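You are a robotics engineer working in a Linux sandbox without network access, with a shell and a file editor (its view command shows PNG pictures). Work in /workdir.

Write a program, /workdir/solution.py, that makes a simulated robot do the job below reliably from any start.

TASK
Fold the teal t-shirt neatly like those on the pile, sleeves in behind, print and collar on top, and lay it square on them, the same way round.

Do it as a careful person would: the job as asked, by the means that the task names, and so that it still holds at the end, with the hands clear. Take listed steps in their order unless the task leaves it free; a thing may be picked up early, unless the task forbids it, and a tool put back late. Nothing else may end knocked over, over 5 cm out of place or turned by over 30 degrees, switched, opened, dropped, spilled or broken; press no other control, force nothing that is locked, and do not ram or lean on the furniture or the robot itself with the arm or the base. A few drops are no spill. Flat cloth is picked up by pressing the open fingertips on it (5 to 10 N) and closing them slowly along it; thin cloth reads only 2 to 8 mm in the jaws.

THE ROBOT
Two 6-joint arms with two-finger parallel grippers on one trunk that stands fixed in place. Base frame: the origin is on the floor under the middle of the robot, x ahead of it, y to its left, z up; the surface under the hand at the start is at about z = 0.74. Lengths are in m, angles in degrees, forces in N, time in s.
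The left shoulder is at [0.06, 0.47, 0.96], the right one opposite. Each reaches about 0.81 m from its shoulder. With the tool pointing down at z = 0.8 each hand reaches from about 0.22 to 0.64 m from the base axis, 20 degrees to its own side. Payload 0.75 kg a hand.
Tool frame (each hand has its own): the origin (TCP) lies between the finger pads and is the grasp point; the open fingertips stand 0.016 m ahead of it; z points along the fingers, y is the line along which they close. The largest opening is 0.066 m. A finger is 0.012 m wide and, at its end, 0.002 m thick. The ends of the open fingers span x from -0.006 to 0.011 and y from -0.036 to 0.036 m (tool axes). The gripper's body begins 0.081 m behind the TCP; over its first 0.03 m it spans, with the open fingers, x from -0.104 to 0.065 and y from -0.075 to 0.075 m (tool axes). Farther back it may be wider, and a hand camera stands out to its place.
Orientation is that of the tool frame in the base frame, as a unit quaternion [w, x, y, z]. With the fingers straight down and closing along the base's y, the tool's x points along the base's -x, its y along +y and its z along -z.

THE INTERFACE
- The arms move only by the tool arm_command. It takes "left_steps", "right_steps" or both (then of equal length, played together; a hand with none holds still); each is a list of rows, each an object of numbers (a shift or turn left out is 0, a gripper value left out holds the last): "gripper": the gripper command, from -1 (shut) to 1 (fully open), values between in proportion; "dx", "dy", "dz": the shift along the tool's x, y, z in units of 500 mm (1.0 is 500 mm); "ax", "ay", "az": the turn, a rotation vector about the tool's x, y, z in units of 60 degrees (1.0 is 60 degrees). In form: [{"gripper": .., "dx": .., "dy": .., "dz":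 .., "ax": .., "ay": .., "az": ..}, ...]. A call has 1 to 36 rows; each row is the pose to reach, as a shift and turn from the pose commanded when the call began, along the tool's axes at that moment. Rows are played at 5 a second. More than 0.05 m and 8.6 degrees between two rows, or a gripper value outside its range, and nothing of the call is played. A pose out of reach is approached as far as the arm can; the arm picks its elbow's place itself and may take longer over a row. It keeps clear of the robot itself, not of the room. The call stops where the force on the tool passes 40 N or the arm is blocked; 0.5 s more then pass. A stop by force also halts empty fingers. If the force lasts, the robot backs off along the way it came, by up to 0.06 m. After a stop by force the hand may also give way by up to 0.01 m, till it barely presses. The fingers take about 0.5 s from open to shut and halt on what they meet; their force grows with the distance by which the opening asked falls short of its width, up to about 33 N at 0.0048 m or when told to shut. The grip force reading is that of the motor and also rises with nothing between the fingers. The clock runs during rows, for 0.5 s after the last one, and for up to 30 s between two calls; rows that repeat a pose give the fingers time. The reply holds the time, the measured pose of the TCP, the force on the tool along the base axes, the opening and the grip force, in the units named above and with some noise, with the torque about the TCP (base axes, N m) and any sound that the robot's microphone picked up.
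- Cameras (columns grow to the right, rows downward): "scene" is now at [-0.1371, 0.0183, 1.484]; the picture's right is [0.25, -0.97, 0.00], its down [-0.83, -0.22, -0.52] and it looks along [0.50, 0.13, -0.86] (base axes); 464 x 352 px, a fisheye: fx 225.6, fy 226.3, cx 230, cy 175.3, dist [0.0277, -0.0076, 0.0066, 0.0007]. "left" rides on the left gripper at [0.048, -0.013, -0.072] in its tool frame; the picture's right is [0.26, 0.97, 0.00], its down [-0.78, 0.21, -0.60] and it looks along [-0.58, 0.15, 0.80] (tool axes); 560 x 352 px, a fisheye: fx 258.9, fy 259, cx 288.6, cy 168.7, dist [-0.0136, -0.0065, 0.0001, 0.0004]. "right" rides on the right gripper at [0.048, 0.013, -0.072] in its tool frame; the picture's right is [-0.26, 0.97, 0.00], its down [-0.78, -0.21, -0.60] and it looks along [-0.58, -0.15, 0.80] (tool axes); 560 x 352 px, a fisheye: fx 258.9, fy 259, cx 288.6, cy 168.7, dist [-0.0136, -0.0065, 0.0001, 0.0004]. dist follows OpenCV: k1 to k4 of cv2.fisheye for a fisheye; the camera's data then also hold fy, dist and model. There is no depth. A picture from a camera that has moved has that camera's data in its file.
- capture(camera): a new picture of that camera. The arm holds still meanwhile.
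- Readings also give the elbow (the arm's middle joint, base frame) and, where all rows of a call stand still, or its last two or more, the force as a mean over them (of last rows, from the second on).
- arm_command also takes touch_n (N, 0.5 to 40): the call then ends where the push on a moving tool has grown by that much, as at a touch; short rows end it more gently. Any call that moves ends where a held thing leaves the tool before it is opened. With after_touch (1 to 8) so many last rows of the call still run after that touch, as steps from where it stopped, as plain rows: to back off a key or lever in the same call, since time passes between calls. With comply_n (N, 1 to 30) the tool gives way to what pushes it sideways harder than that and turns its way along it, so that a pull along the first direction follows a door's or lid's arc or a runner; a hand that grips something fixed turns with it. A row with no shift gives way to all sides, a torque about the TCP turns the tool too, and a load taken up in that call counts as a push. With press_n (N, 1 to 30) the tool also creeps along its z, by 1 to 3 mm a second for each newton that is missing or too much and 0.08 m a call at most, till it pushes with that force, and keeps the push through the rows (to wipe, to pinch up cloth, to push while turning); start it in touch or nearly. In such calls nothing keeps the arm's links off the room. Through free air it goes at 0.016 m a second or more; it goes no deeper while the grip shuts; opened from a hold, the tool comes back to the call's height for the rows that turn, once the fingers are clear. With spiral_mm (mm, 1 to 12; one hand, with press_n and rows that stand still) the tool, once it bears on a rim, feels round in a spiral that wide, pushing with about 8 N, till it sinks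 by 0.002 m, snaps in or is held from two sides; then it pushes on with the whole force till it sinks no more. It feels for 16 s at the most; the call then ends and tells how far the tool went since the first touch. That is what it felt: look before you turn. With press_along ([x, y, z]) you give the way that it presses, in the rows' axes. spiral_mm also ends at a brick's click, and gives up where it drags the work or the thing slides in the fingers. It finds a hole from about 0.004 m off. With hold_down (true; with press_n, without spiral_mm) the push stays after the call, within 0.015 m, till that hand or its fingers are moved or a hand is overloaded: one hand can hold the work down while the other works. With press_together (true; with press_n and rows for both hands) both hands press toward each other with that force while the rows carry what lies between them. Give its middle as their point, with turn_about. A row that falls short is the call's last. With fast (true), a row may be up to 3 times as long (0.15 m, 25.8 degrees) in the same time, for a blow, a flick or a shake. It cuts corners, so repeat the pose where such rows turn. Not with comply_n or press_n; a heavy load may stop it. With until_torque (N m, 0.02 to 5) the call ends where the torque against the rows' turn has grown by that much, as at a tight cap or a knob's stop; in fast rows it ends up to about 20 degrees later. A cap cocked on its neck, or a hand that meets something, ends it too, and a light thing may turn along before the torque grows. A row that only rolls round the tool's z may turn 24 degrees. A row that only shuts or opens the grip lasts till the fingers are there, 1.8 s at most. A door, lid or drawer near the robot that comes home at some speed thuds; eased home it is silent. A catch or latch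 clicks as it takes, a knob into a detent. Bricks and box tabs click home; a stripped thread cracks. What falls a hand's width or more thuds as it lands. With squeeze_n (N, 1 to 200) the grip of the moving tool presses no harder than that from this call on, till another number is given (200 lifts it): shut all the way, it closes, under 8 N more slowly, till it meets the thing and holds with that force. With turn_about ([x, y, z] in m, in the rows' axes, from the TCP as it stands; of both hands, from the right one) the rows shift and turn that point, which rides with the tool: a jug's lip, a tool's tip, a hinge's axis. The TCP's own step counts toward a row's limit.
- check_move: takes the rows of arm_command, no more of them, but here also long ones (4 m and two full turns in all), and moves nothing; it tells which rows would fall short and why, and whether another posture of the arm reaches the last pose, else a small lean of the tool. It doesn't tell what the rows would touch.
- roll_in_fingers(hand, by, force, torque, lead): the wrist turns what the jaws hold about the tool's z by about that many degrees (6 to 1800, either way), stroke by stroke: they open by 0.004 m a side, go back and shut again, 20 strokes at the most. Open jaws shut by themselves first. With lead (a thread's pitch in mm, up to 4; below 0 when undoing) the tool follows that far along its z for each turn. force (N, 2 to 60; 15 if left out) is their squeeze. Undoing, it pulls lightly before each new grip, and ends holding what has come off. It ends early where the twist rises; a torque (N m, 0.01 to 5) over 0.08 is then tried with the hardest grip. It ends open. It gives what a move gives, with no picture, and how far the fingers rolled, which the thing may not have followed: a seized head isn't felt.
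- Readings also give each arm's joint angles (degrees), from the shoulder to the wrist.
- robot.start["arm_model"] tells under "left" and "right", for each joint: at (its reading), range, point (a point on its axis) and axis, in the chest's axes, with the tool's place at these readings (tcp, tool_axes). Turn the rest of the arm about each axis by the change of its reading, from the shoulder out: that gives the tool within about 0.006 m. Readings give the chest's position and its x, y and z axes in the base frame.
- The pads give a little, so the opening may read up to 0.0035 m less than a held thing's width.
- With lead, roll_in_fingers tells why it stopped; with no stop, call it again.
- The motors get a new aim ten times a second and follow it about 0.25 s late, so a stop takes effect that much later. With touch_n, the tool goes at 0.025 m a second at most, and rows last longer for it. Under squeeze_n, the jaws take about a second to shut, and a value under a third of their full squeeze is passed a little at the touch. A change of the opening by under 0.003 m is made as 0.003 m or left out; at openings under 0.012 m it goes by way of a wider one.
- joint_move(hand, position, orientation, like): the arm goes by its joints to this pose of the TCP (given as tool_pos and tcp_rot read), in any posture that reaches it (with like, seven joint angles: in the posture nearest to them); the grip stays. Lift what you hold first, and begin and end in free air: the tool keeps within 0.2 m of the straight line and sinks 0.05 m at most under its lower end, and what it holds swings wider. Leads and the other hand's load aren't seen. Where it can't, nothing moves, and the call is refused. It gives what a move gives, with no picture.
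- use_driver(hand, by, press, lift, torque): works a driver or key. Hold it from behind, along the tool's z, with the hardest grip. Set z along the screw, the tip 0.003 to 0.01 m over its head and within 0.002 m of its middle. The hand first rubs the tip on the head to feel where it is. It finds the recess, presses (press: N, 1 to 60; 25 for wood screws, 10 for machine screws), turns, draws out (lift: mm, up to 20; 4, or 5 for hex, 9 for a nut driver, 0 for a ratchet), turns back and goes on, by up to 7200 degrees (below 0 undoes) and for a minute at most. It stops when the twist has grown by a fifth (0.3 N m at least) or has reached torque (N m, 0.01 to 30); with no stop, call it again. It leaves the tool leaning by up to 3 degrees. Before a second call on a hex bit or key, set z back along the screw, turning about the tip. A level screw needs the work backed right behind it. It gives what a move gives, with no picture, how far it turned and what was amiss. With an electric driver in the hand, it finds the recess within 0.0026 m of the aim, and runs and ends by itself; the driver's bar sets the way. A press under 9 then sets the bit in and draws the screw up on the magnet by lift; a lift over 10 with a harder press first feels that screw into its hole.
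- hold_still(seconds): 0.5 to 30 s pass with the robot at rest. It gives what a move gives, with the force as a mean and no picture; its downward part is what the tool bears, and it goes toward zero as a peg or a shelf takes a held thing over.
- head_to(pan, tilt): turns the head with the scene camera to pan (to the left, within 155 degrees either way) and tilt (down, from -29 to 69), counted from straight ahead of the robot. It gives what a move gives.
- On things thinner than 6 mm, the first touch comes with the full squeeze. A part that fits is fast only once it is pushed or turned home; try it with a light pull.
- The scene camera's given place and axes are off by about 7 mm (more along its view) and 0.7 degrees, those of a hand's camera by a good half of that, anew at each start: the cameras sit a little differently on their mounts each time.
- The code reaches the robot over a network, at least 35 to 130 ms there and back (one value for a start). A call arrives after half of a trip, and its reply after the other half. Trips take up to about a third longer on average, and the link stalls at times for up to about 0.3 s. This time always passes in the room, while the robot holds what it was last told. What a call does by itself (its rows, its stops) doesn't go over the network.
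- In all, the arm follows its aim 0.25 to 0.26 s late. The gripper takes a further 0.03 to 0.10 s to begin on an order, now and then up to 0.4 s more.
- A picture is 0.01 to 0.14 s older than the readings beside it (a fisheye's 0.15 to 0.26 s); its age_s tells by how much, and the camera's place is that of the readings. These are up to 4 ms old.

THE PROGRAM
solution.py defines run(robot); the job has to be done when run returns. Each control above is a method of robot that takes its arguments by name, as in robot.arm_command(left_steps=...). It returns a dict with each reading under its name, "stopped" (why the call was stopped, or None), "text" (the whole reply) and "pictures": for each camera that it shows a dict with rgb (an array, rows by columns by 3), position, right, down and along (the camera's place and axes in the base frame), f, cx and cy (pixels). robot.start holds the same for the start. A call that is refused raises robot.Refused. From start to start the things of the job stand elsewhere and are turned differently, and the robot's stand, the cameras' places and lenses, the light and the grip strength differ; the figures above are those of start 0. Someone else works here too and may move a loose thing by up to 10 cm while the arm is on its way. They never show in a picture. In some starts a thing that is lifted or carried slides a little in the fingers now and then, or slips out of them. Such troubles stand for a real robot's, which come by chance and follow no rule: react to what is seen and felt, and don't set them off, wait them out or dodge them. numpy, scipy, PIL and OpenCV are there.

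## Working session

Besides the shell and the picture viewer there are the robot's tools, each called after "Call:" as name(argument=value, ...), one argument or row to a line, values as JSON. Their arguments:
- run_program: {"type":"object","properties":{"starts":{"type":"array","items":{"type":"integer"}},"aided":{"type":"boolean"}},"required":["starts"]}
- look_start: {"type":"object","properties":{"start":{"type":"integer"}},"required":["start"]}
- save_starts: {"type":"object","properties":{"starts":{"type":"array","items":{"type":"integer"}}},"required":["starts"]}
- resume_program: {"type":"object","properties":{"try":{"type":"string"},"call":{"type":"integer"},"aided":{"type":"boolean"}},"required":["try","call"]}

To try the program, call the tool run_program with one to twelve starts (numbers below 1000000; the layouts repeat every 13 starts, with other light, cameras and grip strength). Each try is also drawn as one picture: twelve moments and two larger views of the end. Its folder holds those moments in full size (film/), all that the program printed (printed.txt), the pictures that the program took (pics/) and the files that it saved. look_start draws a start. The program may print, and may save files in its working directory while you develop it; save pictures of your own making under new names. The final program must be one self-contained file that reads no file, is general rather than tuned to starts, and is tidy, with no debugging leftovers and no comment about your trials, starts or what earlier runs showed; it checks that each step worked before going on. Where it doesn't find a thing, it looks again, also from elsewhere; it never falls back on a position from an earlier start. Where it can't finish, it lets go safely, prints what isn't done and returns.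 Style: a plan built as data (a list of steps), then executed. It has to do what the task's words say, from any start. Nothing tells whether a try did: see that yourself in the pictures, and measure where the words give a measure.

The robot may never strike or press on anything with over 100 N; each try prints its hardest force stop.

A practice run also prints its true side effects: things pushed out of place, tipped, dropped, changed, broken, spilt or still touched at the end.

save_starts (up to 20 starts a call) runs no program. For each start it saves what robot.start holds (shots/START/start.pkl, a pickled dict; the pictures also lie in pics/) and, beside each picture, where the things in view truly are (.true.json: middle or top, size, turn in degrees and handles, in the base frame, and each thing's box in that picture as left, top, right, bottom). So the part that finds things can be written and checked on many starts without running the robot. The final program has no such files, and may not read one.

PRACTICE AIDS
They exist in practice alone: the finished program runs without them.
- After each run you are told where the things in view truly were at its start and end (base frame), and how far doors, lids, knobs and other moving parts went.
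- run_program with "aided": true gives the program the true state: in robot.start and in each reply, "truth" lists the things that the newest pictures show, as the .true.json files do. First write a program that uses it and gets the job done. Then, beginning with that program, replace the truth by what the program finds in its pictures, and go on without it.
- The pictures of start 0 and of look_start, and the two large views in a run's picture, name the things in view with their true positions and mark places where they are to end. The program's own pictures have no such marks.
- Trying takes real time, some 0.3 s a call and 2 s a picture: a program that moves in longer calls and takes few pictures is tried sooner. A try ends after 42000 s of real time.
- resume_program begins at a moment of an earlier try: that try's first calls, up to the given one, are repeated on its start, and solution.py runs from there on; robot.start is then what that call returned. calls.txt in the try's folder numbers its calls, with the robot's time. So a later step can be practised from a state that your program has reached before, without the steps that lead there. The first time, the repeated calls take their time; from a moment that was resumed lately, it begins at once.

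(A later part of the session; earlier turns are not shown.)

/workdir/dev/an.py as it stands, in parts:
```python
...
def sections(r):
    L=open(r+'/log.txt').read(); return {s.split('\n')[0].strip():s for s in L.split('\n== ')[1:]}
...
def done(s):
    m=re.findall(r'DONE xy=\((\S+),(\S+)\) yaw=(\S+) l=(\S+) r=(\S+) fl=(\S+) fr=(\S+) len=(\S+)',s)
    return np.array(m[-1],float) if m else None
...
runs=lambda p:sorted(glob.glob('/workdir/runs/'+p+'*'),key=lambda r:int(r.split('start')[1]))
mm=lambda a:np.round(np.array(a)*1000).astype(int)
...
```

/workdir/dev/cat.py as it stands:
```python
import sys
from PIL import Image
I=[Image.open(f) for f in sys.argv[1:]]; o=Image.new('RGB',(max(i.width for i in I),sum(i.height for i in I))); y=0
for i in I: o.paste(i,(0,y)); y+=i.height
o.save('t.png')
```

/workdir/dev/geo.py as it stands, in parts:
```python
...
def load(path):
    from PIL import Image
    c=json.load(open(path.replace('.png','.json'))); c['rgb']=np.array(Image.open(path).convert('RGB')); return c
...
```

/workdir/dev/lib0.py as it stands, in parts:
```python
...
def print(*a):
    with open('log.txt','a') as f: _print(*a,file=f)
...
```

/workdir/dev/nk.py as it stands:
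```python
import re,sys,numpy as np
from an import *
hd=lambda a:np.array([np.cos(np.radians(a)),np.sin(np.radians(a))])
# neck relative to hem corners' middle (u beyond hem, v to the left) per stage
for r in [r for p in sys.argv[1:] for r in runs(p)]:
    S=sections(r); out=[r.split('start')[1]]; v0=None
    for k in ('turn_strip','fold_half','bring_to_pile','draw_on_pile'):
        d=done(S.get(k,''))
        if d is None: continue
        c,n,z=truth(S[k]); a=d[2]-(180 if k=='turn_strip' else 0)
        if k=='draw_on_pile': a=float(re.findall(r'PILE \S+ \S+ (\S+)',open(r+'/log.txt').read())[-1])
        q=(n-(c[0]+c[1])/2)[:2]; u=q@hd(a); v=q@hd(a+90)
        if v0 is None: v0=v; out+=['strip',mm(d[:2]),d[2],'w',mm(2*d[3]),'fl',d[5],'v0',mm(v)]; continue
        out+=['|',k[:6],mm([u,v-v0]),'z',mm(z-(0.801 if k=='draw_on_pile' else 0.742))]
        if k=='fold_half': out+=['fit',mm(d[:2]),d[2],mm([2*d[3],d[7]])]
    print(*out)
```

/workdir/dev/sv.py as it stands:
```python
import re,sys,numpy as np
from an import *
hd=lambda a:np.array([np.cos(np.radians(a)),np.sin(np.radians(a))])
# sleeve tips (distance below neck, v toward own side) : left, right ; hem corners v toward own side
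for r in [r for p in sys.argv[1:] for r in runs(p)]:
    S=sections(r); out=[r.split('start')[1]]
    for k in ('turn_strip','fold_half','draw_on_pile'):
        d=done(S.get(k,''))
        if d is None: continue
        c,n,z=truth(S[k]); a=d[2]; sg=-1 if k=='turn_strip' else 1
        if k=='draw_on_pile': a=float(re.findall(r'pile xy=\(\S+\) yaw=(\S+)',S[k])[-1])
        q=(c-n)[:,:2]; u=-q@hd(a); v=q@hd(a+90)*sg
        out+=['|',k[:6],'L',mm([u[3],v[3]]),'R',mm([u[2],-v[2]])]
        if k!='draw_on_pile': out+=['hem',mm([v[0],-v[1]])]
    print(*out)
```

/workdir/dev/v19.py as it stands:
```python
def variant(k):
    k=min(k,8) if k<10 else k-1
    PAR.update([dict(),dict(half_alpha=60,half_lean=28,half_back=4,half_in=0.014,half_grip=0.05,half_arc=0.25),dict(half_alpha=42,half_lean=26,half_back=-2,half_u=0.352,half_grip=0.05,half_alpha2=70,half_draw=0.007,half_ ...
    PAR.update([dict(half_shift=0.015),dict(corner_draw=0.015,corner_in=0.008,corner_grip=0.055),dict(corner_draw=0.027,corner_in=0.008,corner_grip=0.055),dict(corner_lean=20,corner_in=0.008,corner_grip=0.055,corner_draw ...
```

```bash
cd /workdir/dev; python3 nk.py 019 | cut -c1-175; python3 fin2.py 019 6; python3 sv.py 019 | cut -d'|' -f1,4
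```

```text
130 strip [444  -4] 178.0 w 154 fl 0.001 v0 -3 | fold_h [28 10] z 39 fit [565  -5] -1.4 [168 181] | bring_ [28  9] z 39 | draw_o [24 -6] z 42
131 strip [437  -7] 179.2 w 160 fl -0.012 v0 24 | fold_h [ 13 -11] z 37 fit [552  -9] -4.7 [168 170] | bring_ [ 12 -12] z 37 | draw_o [ -5 -12] z 34
132 strip [433  -4] 180.7 w 168 fl 0.0 v0 20 | fold_h [25 -7] z 37 fit [534  -3] 3.7 [178 159] | bring_ [24 -8] z 41 | draw_o [ 14 -28] z 31
133 strip [434   2] 176.7 w 162 fl -0.019 v0 -3 | fold_h [21 -9] z 35 fit [545   0] -7.9 [168 169] | bring_ [ 20 -10] z 34 | draw_o [ 15 -19] z 38
134 strip [441  -8] 180.9 w 154 fl 0.002 v0 17 | fold_h [15 10] z 35 fit [540   0] 3.1 [170 182] | bring_ [13  9] z 36 | draw_o [  9 -10] z 39
135 strip [440  -2] 179.6 w 154 fl -0.022 v0 0 | fold_h [27 -7] z 49 fit [551  -2] -5.6 [162 169] | bring_ [26 -6] z 48 | draw_o [ 19 -12] z 41
136 strip [443  -7] 177.3 w 162 fl -0.009 v0 13 | fold_h [ 47 -17] z 33 fit [560 -11] -5.9 [172 182] | bring_ [ 45 -17] z 33 | draw_o [ 46 -31] z 34
137 strip [446 -11] 176.9 w 156 fl -0.008 v0 12 | fold_h [29 -8] z 41 fit [560 -13] -7.5 [168 167] | bring_ [29 -8] z 39 | draw_o [ 21 -20] z 31
138 strip [437  -5] 180.4 w 160 fl 0.009 v0 9 | fold_h [44 14] z 36 fit [556   7] -2.1 [178 173] | bring_ [43 13] z 35 | draw_o [37 -2] z 38
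140 strip [439  -3] 172.8 w 164 fl -0.002 v0 -10 | fold_h [29 -5] z 37 fit [548 -19] -10.3 [168 172] | bring_ [29 -4] z 36 | draw_o [ 25 -25] z 39
141 strip [434  -2] 180.6 w 160 fl -0.02 v0 -5 | fold_h [31 -8] z 54 fit [545  -2] -3.0 [166 169] | bring_ [28 -8] z 52 | draw_o [ 18 -29] z 42
142 strip [435 -14] 180.0 w 172 fl -0.012 v0 13 | fold_h [23  1] z 32 fit [540 -11] -1.6 [180 170] | bring_ [21 -2] z 32 | draw_o [16 -7] z 33
130 off [18  5] pile [189 174] L [ 88 101 107] R [-80 -82 -73] u [ 87 -99] top 42 open 0.28
131 off [-11  13] pile [182 168] L [71 78 84] R [-98 -96 -92] u [ 93 -78] top 34 open 0.28
132 off [ 0 -4] pile [187 171] L [ 91 105 115] R [-97 -93 -85] u [ 91 -95] top 31 open 0.31
133 off [-14  -3] pile [183 167] L [83 86 89] R [-83 -95 -99] u [104 -79] top 38 open 0.3
134 off [-11  -8] pile [184 168] L [78 86 89] R [-92 -95 -93] u [ 82 -93] top 39 open 0.28
135 off [-12   0] pile [184 169] L [86 81 86] R [-76 -92 -99] u [104 -75] top 41 open 0.28
136 off [-11 -15] pile [183 167] L [79 80 82] R [ -84 -100 -104] u [108 -82] top 34 open 0.31
137 off [-2  4] pile [181 167] L [74 75 80] R [ -90  -98 -104] u [ 95 -83] top 31 open 0.28
138 off [  1 -12] pile [193 177] L [ 95 104 109] R [-92 -91 -92] u [  93 -101] top 38 open 0.3
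140 off [-5  9] pile [186 170] L [ 95 101 106] R [-77 -85 -86] u [ 93 -90] top 39 open 0.3
141 off [-15   3] pile [186 170] L [100 110 111] R [-79 -84 -76] u [ 89 -98] top 42 open 0.3
142 off [ 16 -11] pile [188 174] L [ 88  98 104] R [-87 -84 -81] u [ 87 -99] top 33 open 0.29
130 | draw_o L [ 59 -44] R [91 11]
131 | draw_o L [ 64 -63] R [90 11]
132 | draw_o L [ 45 -21] R [80 25]
133 | draw_o L [ 67 -11] R [ 72 -27]
134 | draw_o L [ 56 -37] R [88  7]
135 | draw_o L [ 71 -26] R [123  -2]
136 | draw_o L [52 -4] R [ 84 -14]
137 | draw_o L [ 77 -25] R [96 -4]
138 | draw_o L [24  7] R [100  33]
140 | draw_o L [44  0] R [ 90 -47]
141 | draw_o L [ 54 -16] R [117  24]
142 | draw_o L [ 49 -23] R [93 35]
```

View /workdir/dev/t.png

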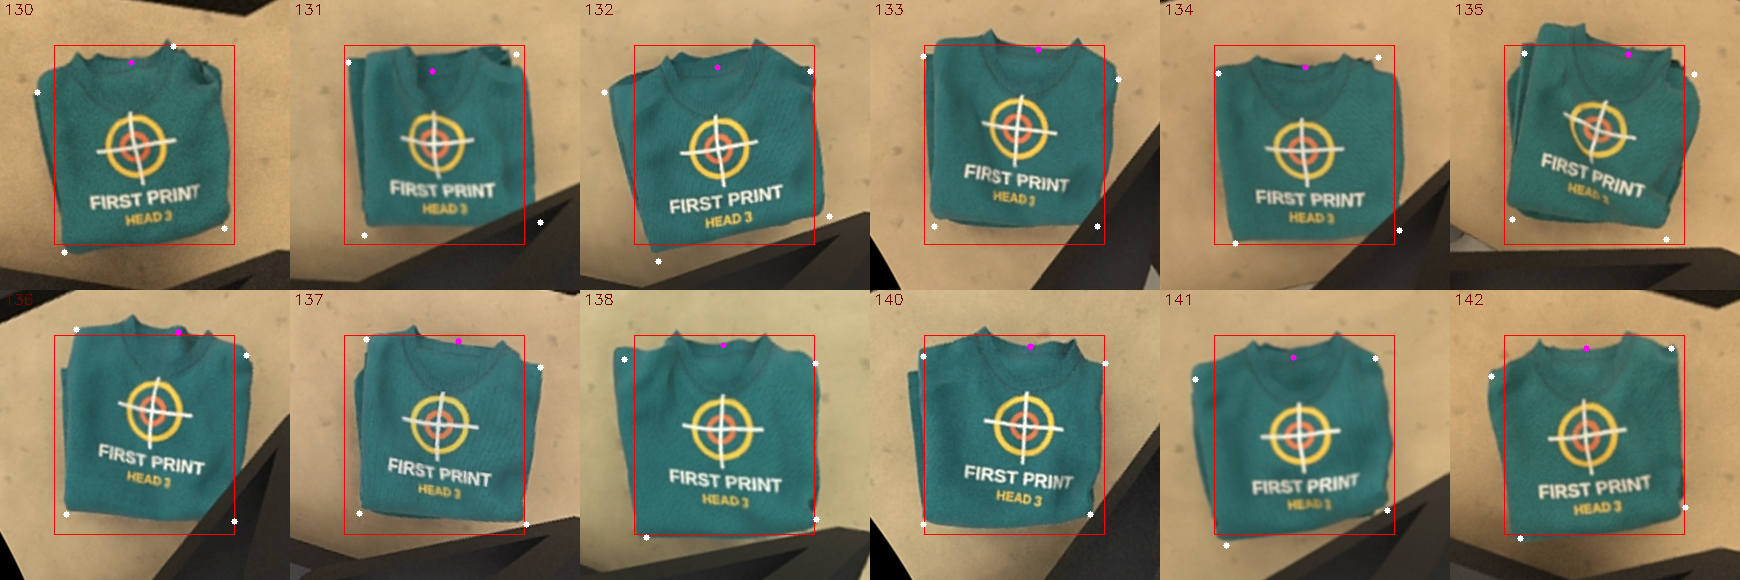

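```bash
cd /workdir/dev; cat > cl.py <<'EOF'
import re,sys,numpy as np
from an import *
hd=lambda a:np.array([np.cos(np.radians(a)),np.sin(np.radians(a))])
def cyaw(c,a):
    R=np.array([hd(a),hd(a+90)]); q=(np.array(c)[:,:2]-np.mean(c,0)[:2])@R.T; q=q[np.argsort(np.arctan2(q[:,1],q[:,0]))]  # BR,TR,TL,BL
    up=q[1]-q[0]+q[2]-q[3]; ac=q[3]-q[0]+q[2]-q[1]
    return round(np.degrees(np.arctan2(up[1],up[0]))),round(np.degrees(np.arctan2(-ac[0],ac[1])))
for r in [r for p in sys.argv[1:] for r in runs(p)]:
    S=sections(r)
    if 'draw_on_pile' not in S or 'DONE' not in S['draw_on_pile']: continue
    s=S['draw_on_pile']; d=done(S['bring_to_pile']); P=np.array(re.findall(r'pile xy=\((\S+),(\S+)\) yaw=(\S+)',S['bring_to_pile'])[-1],float)
    T=np.array(re.findall(r'TOP \[\s*(\S+)\s+(\S+)\s+(\S+)\s+(\S+?)\s*\]',s)[0],float); D=np.array([hd(T[3]+50),hd(T[3]+140)])
    pr=np.array(re.findall(r'print \[\s*(\S+)\s+(\S+?)\s*\] (\S+)',s),float)[-2:]; aims=np.array(re.findall(r'r aim=\[\s*(\S+)\s+(\S+?)\s*\] h=(\S+) err=\[\s*(\S+)\s+(\S+)',s),float)
    mid=P[:2]+0.012*hd(P[2]); M=[np.array(eval(x))[:2] for x in re.findall(r'mid (\[.*?\])',s)]; C=[eval(x) for x in re.findall(r'corners (\[\[.*?\]\])',s)]; i=[k for k,a in enumerate(aims) if abs(a[2]-0.087)<0.002][0]
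    print(r.split('start')[1],'pre',mm(D@(M[0]-T[:2])),cyaw(C[0],T[3]),'pile err',mm(D@(mid-T[:2])),round(P[2]-T[3]),'| short: print',mm(D@(pr[0,:2]-mid)),round(pr[0,2]-T[3]),'true',mm(D@(M[-3]-T[:2])),cyaw(C[-3],T[3]),'hand',mm(D@(aims[i,:2]+aims[i,3:]/1000-T[:2])),'| move',mm(D@(aims[i+1,:2]-aims[i,:2])),'| final',mm(D@(pr[1,:2]-mid)),round(pr[1,2]-T[3]),'true',mm(D@(M[-1]-T[:2])),cyaw(C[-1],T[3]))
EOF
python3 cl.py 018 019 | sed 's/\[ */[/g; s/  */ /g'
```

```text
117 pre [317 32] (5, 4) pile err [2 -6] 1 | short: print [5 12] 9 true [16 20] (10, 14) hand [-76 -8] | move [-21 0] | final [-12 7] 13 true [0 17] (12, 13)
119 pre [321 20] (7, 7) pile err [-6 -7] 1 | short: print [-15 14] 1 true [7 6] (6, 5) hand [-94 -11] | move [-2 -2] | final [-16 16] 1 true [6 6] (7, 4)
121 pre [307 27] (14, 14) pile err [2 -5] 1 | short: print [-6 8] 5 true [-1 3] (2, 10) hand [-68 -3] | move [-12 3] | final [-16 4] 5 true [-10 2] (3, 7)
122 pre [303 20] (15, 17) pile err [4 -2] 1 | short: print [-1 38] -7 true [11 15] (-2, -1) hand [-74 2] | move [-17 -26] | final [-21 27] 1 true [-6 4] (7, 5)
123 pre [318 37] (13, 15) pile err [5 -7] 2 | short: print [4 12] -21 true [3 -5] (6, 10) hand [-70 -11] | move [-21 -1] | final [-18 8] -10 true [-17 -7] (1, 0)
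125 pre [316 22] (11, 8) pile err [1 -4] 0 | short: print [3 9] -5 true [7 8] (-3, 0) hand [-72 -1] | move [-20 3] | final [-14 9] -6 true [-10 7] (-3, -3)
127 pre [317 30] (8, 11) pile err [4 -3] 0 | short: print [-4 -1] -3 true [3 -5] (-5, 4) hand [-67 -3] | move [-12 14] | final [-16 4] -9 true [-9 -2] (-6, -3)
128 pre [315 28] (13, 14) pile err [-4 -5] 0 | short: print [-13 28] 1 true [5 25] (11, 13) hand [-77 -6] | move [-3 -15] | final [-16 28] -6 true [1 23] (12, 12)
129 pre [305 13] (15, 17) pile err [6 1] 1 | short: print [-5 28] -35 true [10 4] (-6, -2) hand [-67 2] | move [-13 -16] | final [-24 15] -4 true [-2 -2] (2, -1)
130 pre [321 35] (5, 3) pile err [3 5] 0 | short: print [6 27] 1 true [12 24] (1, 5) hand [-67 5] | move [-23 -14] | final [-13 18] 7 true [-7 15] (13, 13)
131 pre [306 26] (12, 11) pile err [2 -4] 0 | short: print [21 32] -6 true [20 11] (1, 2) hand [-64 -3] | move [-38 -20] | final [-19 18] 6 true [-15 -1] (7, 3)
132 pre [319 28] (14, 14) pile err [-4 -1] 1 | short: print [20 31] 4 true [31 17] (4, 8) hand [-64 -6] | move [-37 -19] | final [-22 21] 10 true [-7 9] (13, 10)
133 pre [321 32] (11, 10) pile err [1 -4] 1 | short: print [12 11] -3 true [16 -3] (-4, 0) hand [-62 -4] | move [-28 0] | final [-13 9] -1 true [-6 -5] (-2, -4)
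134 pre [322 20] (10, 10) pile err [2 3] -1 | short: print [2 27] -3 true [6 11] (-2, 3) hand [-69 3] | move [-19 -14] | final [-20 18] 4 true [-13 5] (7, 5)
135 pre [308 11] (13, 11) pile err [2 -5] 0 | short: print [22 9] -17 true [24 -2] (-9, -7) hand [-58 -7] | move [-38 2] | final [-16 4] -11 true [-12 -5] (-7, -7)
136 pre [317 32] (13, 8) pile err [3 -14] 3 | short: print [36 -3] 2 true [34 -7] (1, 6) hand [-50 -21] | move [-50 13] | final [-11 -5] -7 true [-11 -7] (-4, -6)
137 pre [315 17] (17, 13) pile err [3 -6] 1 | short: print [19 14] 1 true [17 0] (-3, -2) hand [-69 -11] | move [-36 -3] | final [-13 8] 1 true [-13 -5] (-4, -7)
138 pre [326 23] (3, 0) pile err [-3 -1] 1 | short: print [3 13] 1 true [8 10] (2, 4) hand [-80 -5] | move [-19 -1] | final [-12 11] 1 true [-8 8] (4, 2)
140 pre [311 31] (14, 17) pile err [-2 -2] 0 | short: print [14 5] -2 true [27 11] (-1, 4) hand [-58 -2] | move [-30 7] | final [-18 4] -3 true [-2 10] (-3, 1)
141 pre [310 37] (12, 16) pile err [-5 5] -1 | short: print [17 32] -5 true [28 27] (0, 6) hand [-51 2] | move [-33 -18] | final [-17 18] 9 true [-3 17] (8, 9)
142 pre [313 13] (11, 12) pile err [1 -1] 2 | short: print [8 17] 6 true [16 10] (3, 10) hand [-70 -6] | move [-25 -6] | final [-14 12] 9 true [-4 7] (8, 10)
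```

View /workdir/runs/019_start134/film.png

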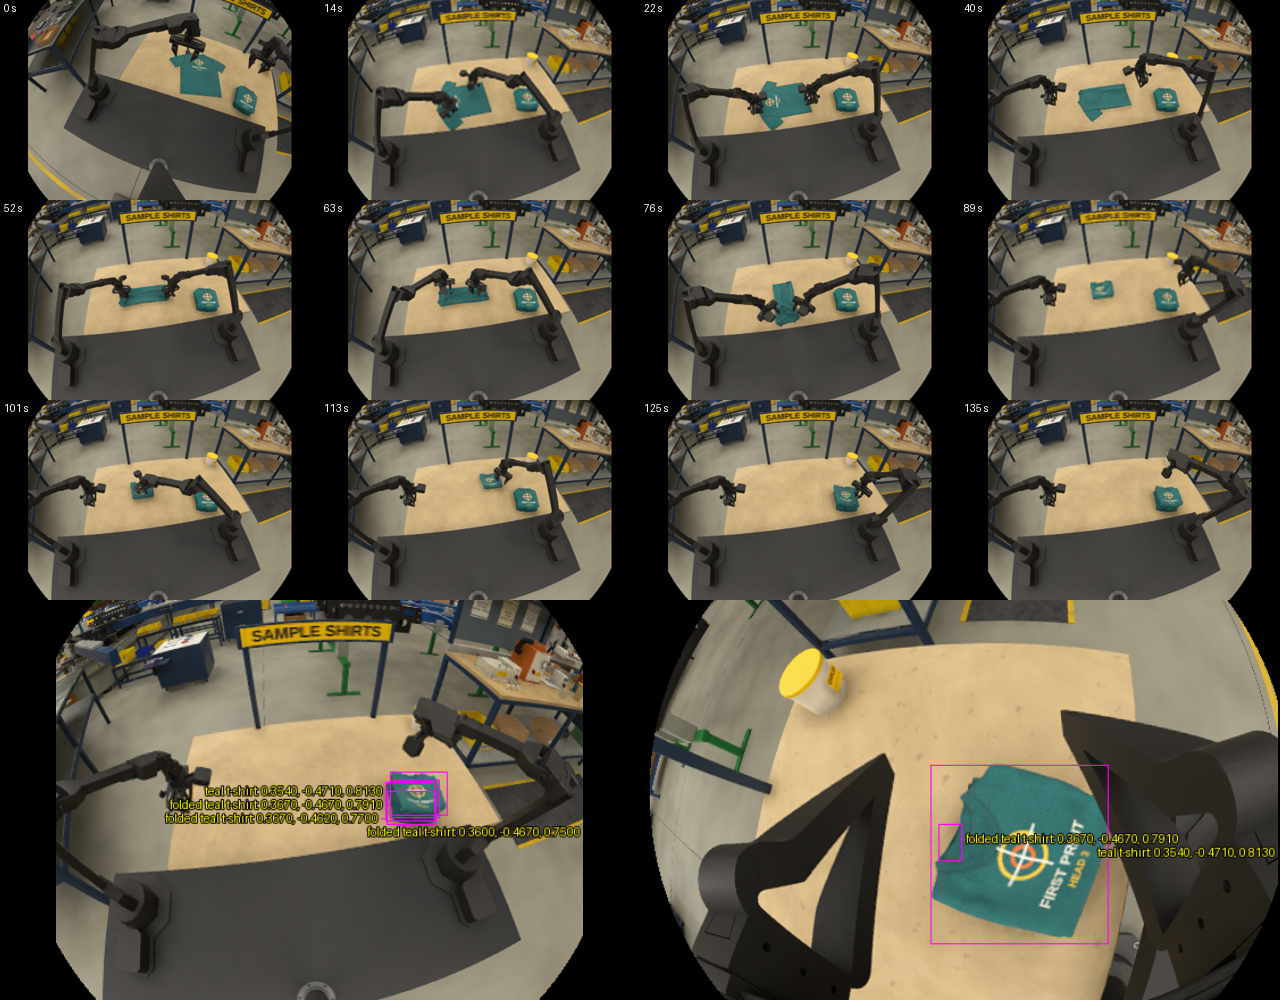

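```bash
cd /workdir/dev; ls ../runs/019_start134 ../runs/019_start134/film; python3 - <<'EOF'
import json
T=json.load(open('/workdir/shots/4/pics/000_scene.true.json'))
for t in T['things']: print(json.dumps(t)[:700])
EOF
cat cu2.py
```

```text
../runs/019_start134:
calls.txt
film
film.png
log.txt
pics
printed.txt
solution.py

../runs/019_start134/film:
00_0s.png
01_14s.png
02_22s.png
03_40s.png
04_52s.png
05_63s.png
06_76s.png
07_89s.png
08_101s.png
09_113s.png
10_125s.png
11_135s.png
{"name": "teal t-shirt", "centre": [0.495, -0.087, 0.742], "corners": [[0.648, -0.286, 0.743], [0.538, 0.161, 0.743], [0.26, 0.011, 0.742], [0.332, -0.282, 0.742]], "top_z": 0.749, "own_corners": [[0.26, 0.011, 0.742], [0.332, -0.282, 0.742], [0.648, -0.286, 0.743], [0.538, 0.161, 0.743]], "lies_open": 1.0, "neck": [0.67, -0.044, 0.742], "box": [139, 66, 256, 153]}
{"name": "folded teal t-shirt", "centre": [0.367, -0.467, 0.791], "size": [0.18, 0.199, 0.02], "yaw": -102.0, "tilt": 0, "foot_top_z": [0.781, 0.801], "box": [270, 74, 318, 113]}
{"name": "folded teal t-shirt", "centre": [0.368, -0.462, 0.77], "size": [0.18, 0.199, 0.02], "yaw": -101.0, "tilt": 0, "foot_top_z": [0.758, 0.783], "box": [268, 85, 316, 116]}
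{"name": "folded teal t-shirt", "centre": [0.36, -0.467, 0.75], "size": [0.18, 0.199, 0.02], "yaw": -104.0, "tilt": 0, "foot_top_z": [0.737, 0.762], "box": [271, 94, 315, 120]}
import sys,glob,os,re
from geo import *
from an import runs
# cu2.py RUN cols step tag... : left-camera close-ups
ims=[]; cols=int(sys.argv[2]); x0,x1,y0,y1=map(int,os.environ.get('C','120,440,0,260').split(',')); cam=os.environ.get('CAM','left')
for r in runs(sys.argv[1]):
    if os.environ.get('S') and r.split('start')[1] not in os.environ['S'].split(','): continue
    tags=[]
    for l in open(r+'/log.txt'):
        if l.startswith('=='): step=l.split()[1]
        if l.startswith('PIC '+cam): tags.append((step,l.split()[3]))
    T=dict(zip(tags,sorted(glob.glob(f'{r}/pics/*_{cam}.png'))[1:]))
    for t in sys.argv[4:]:
        if (sys.argv[3],t) not in T: ims.append(np.zeros((y1-y0,x1-x0,3),np.uint8)); continue
        im=load(T[sys.argv[3],t])['rgb']; im=np.ascontiguousarray(np.clip(im*(235/np.percentile(im,97)),0,255).astype(np.uint8)[y0:y1,x0:x1])
        cv2.putText(im,r.split('start')[1]+' '+t,(3,14),0,0.5,(255,255,0)); ims.append(im)
while len(ims)%cols: ims.append(ims[0]*0)
save('/workdir/dev/t.png',np.vstack([np.hstack(ims[i:i+cols]) for i in range(0,len(ims),cols)]))
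```

```bash
cd /workdir/dev; python3 sv.py 019 | cut -c1-110 | sed 's/\[ */[/g; s/  */ /g'; XR=0.22,0.66 YR=-0.16,0.16 python3 st.py 019 12 0.0022 turn_strip:look; cp t.png t2.png;  H=0.13 RES=0.0018 python3 pk.py 019 12 fold_half:look:fold_half; python3 cat.py t2.png t.png
```

```text
130 | turn_s L [78 -61] R [78 -26] hem [29 23] | fold_h L [67 -48] R [100 12] hem [20 34] | draw_o L [59 
131 | turn_s L [88 -72] R [88 -19] hem [27 75] | fold_h L [76 -56] R [110 8] hem [33 60] | draw_o L [64 
132 | turn_s L [77 -54] R [92 -15] hem [26 66] | fold_h L [58 -25] R [94 32] hem [34 59] | draw_o L [45 -2
133 | turn_s L [78 -47] R [77 -50] hem [43 37] | fold_h L [75 -19] R [80 -15] hem [50 27] | draw_o L [67 
134 | turn_s L [79 -62] R [87 -22] hem [12 46] | fold_h L [64 -37] R [99 14] hem [1 53] | draw_o L [56 -3
135 | turn_s L [87 -55] R [83 -44] hem [36 36] | fold_h L [70 -38] R [121 11] hem [38 23] | draw_o L [71 
136 | turn_s L [71 -46] R [93 -28] hem [25 50] | fold_h L [60 -25] R [83 6] hem [37 28] | draw_o L [52 -4]
137 | turn_s L [81 -65] R [91 -29] hem [20 43] | fold_h L [79 -35] R [102 10] hem [25 31] | draw_o L [77 
138 | turn_s L [72 -50] R [79 -29] hem [21 40] | fold_h L [39 -21] R [105 40] hem [6 52] | draw_o L [24 
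140 | turn_s L [57 -22] R [77 -55] hem [41 22] | fold_h L [44 -7] R [101 -28] hem [48 20] | draw_o L [44 0]
141 | turn_s L [87 -41] R [85 -46] hem [52 42] | fold_h L [76 -21] R [132 -1] hem [58 32] | draw_o L [54 
142 | turn_s L [79 -46] R [102 -20] hem [37 64] | fold_h L [53 -26] R [101 32] hem [34 62] | draw_o L [49 
```

View /workdir/dev/t.png

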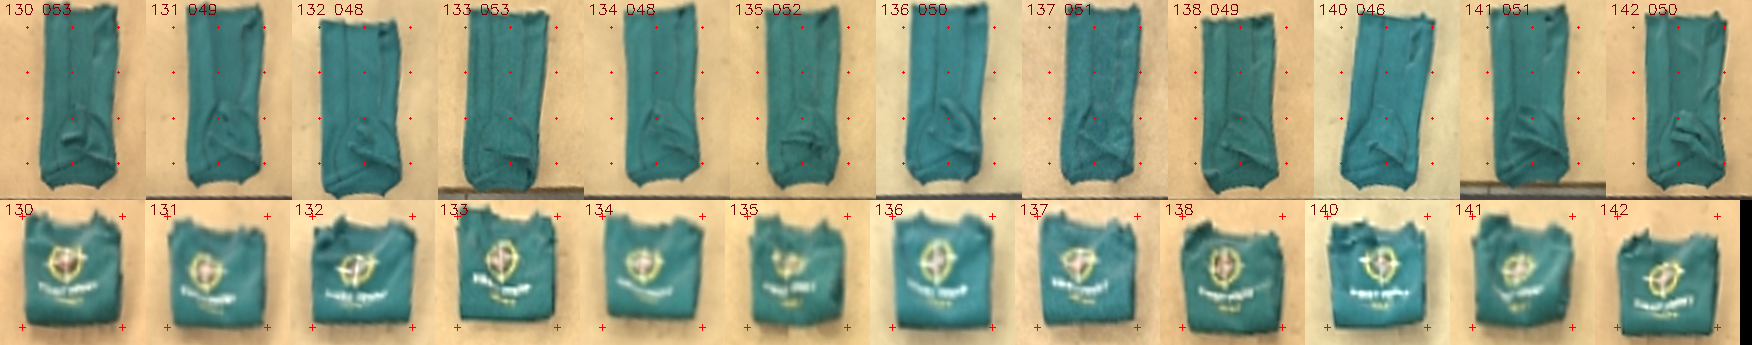

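```bash
cd /workdir/runs; cat 01[2-9]_*/printed.txt | grep -v "lies folded" | sed 's/[0-9][0-9.]*/N/g' | cut -c1-170 | sort | uniq -c | sort -rn | head -40; grep -l -i "slip\|left the\|leaves" */printed.txt */log.txt | head; head -5 019_start134/calls.txt | cut -c1-200
```

```text
      5 Could not fold it in half: stopped in row N (left hand): the force on the tool passed its limit at N N (the readings are from after the stop); the commanded pose is now t
      4 Could not fold it in half: stopped in row N (right hand): the force on the tool passed its limit at N N (the readings are from after the stop); the commanded pose is now 
      3 Could not turn its collar toward the robot: something has been moved. Trying again.
      3 Could not set it square: something has been moved. Trying again.
      3 Could not lay it on the pile: the fingers do not catch the cloth. Trying again.
      3 Could not lay it on the pile: a place is out of the right hand's reach. Trying again.
      3 Could not fold it in half: right hand out of reach, approached as far as the arm can: row N (row N: the arm would meet the robot's body; short by N m and N degrees). Tryi
      2 Could not fold it in half: left hand out of reach, approached as far as the arm can: row N (row N: the arm would meet the robot's body; short by N m and N degrees). Tryin
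      2 Could not fold it in half: a place is out of the right hand's reach. Trying again.
      2 ABORT fold_half ol passed its limit at N N (the readings are from after the stop); the commanded pose is now the measured one
      1 Stopped: the cloth is not seen in the shape that it should have. Not done: turn the shirt sideways; lay it on its print with one side folded in; fold the other side in; t
      1 Stopped: something has been moved. Not done: turn its collar toward the robot; fold it in half; slide it up to the pile; lay it on the pile; set it square.
      1 Stopped: something has been moved. Not done: set it square.
      1 Stopped: right hand out of reach, approached as far as the arm can: row N (row N: the arm would meet the robot's body; short by N m and N degrees). Not done: fold it in h
      1 Stopped: left hand out of reach, approached as far as the arm can: row N (row N: the arm would meet the robot's body; short by N m and N degrees). Not done: fold it in ha
      1 Stopped: a place is out of the right hand's reach. Not done: lay it on the pile.
      1 Stopped: a place is out of the right hand's reach. Not done: fold it in half; slide it up to the pile; lay it on the pile.
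      1 Could not turn the shirt sideways: the cloth is not seen in the shape that it should have. Trying again.
      1 Could not turn the shirt sideways: a place is out of the left hand's reach. Trying again.
      1 Could not turn its collar toward the robot: a place is out of the right hand's reach. Trying again.
      1 Could not slide it up to the pile: the cloth is not seen in the shape that it should have. Trying again.
      1 Could not lay it on the pile: something has been moved. Trying again.
      1 Could not fold the other side in: something has been moved. Trying again.
      1 Could not fold it in half: a place is out of the left hand's reach. Trying again.
      1 ABORT turn_strip ol passed its limit at N N (the readings are from after the stop); the commanded pose is now the measured one
      1 ABORT fold_half the fingers do not catch the cloth
      1 ABORT fold_half stopped in row N (left hand): the held thing left the tool; the commanded pose is now the measured one
003_start0/printed.txt
003_start12/printed.txt
012_start46/printed.txt
012_start46/log.txt
1 2.2 s arm_command
2 3.5 s head_to
3 3.6 s capture
4 7.2 s arm_command
5 7.2 s capture
```

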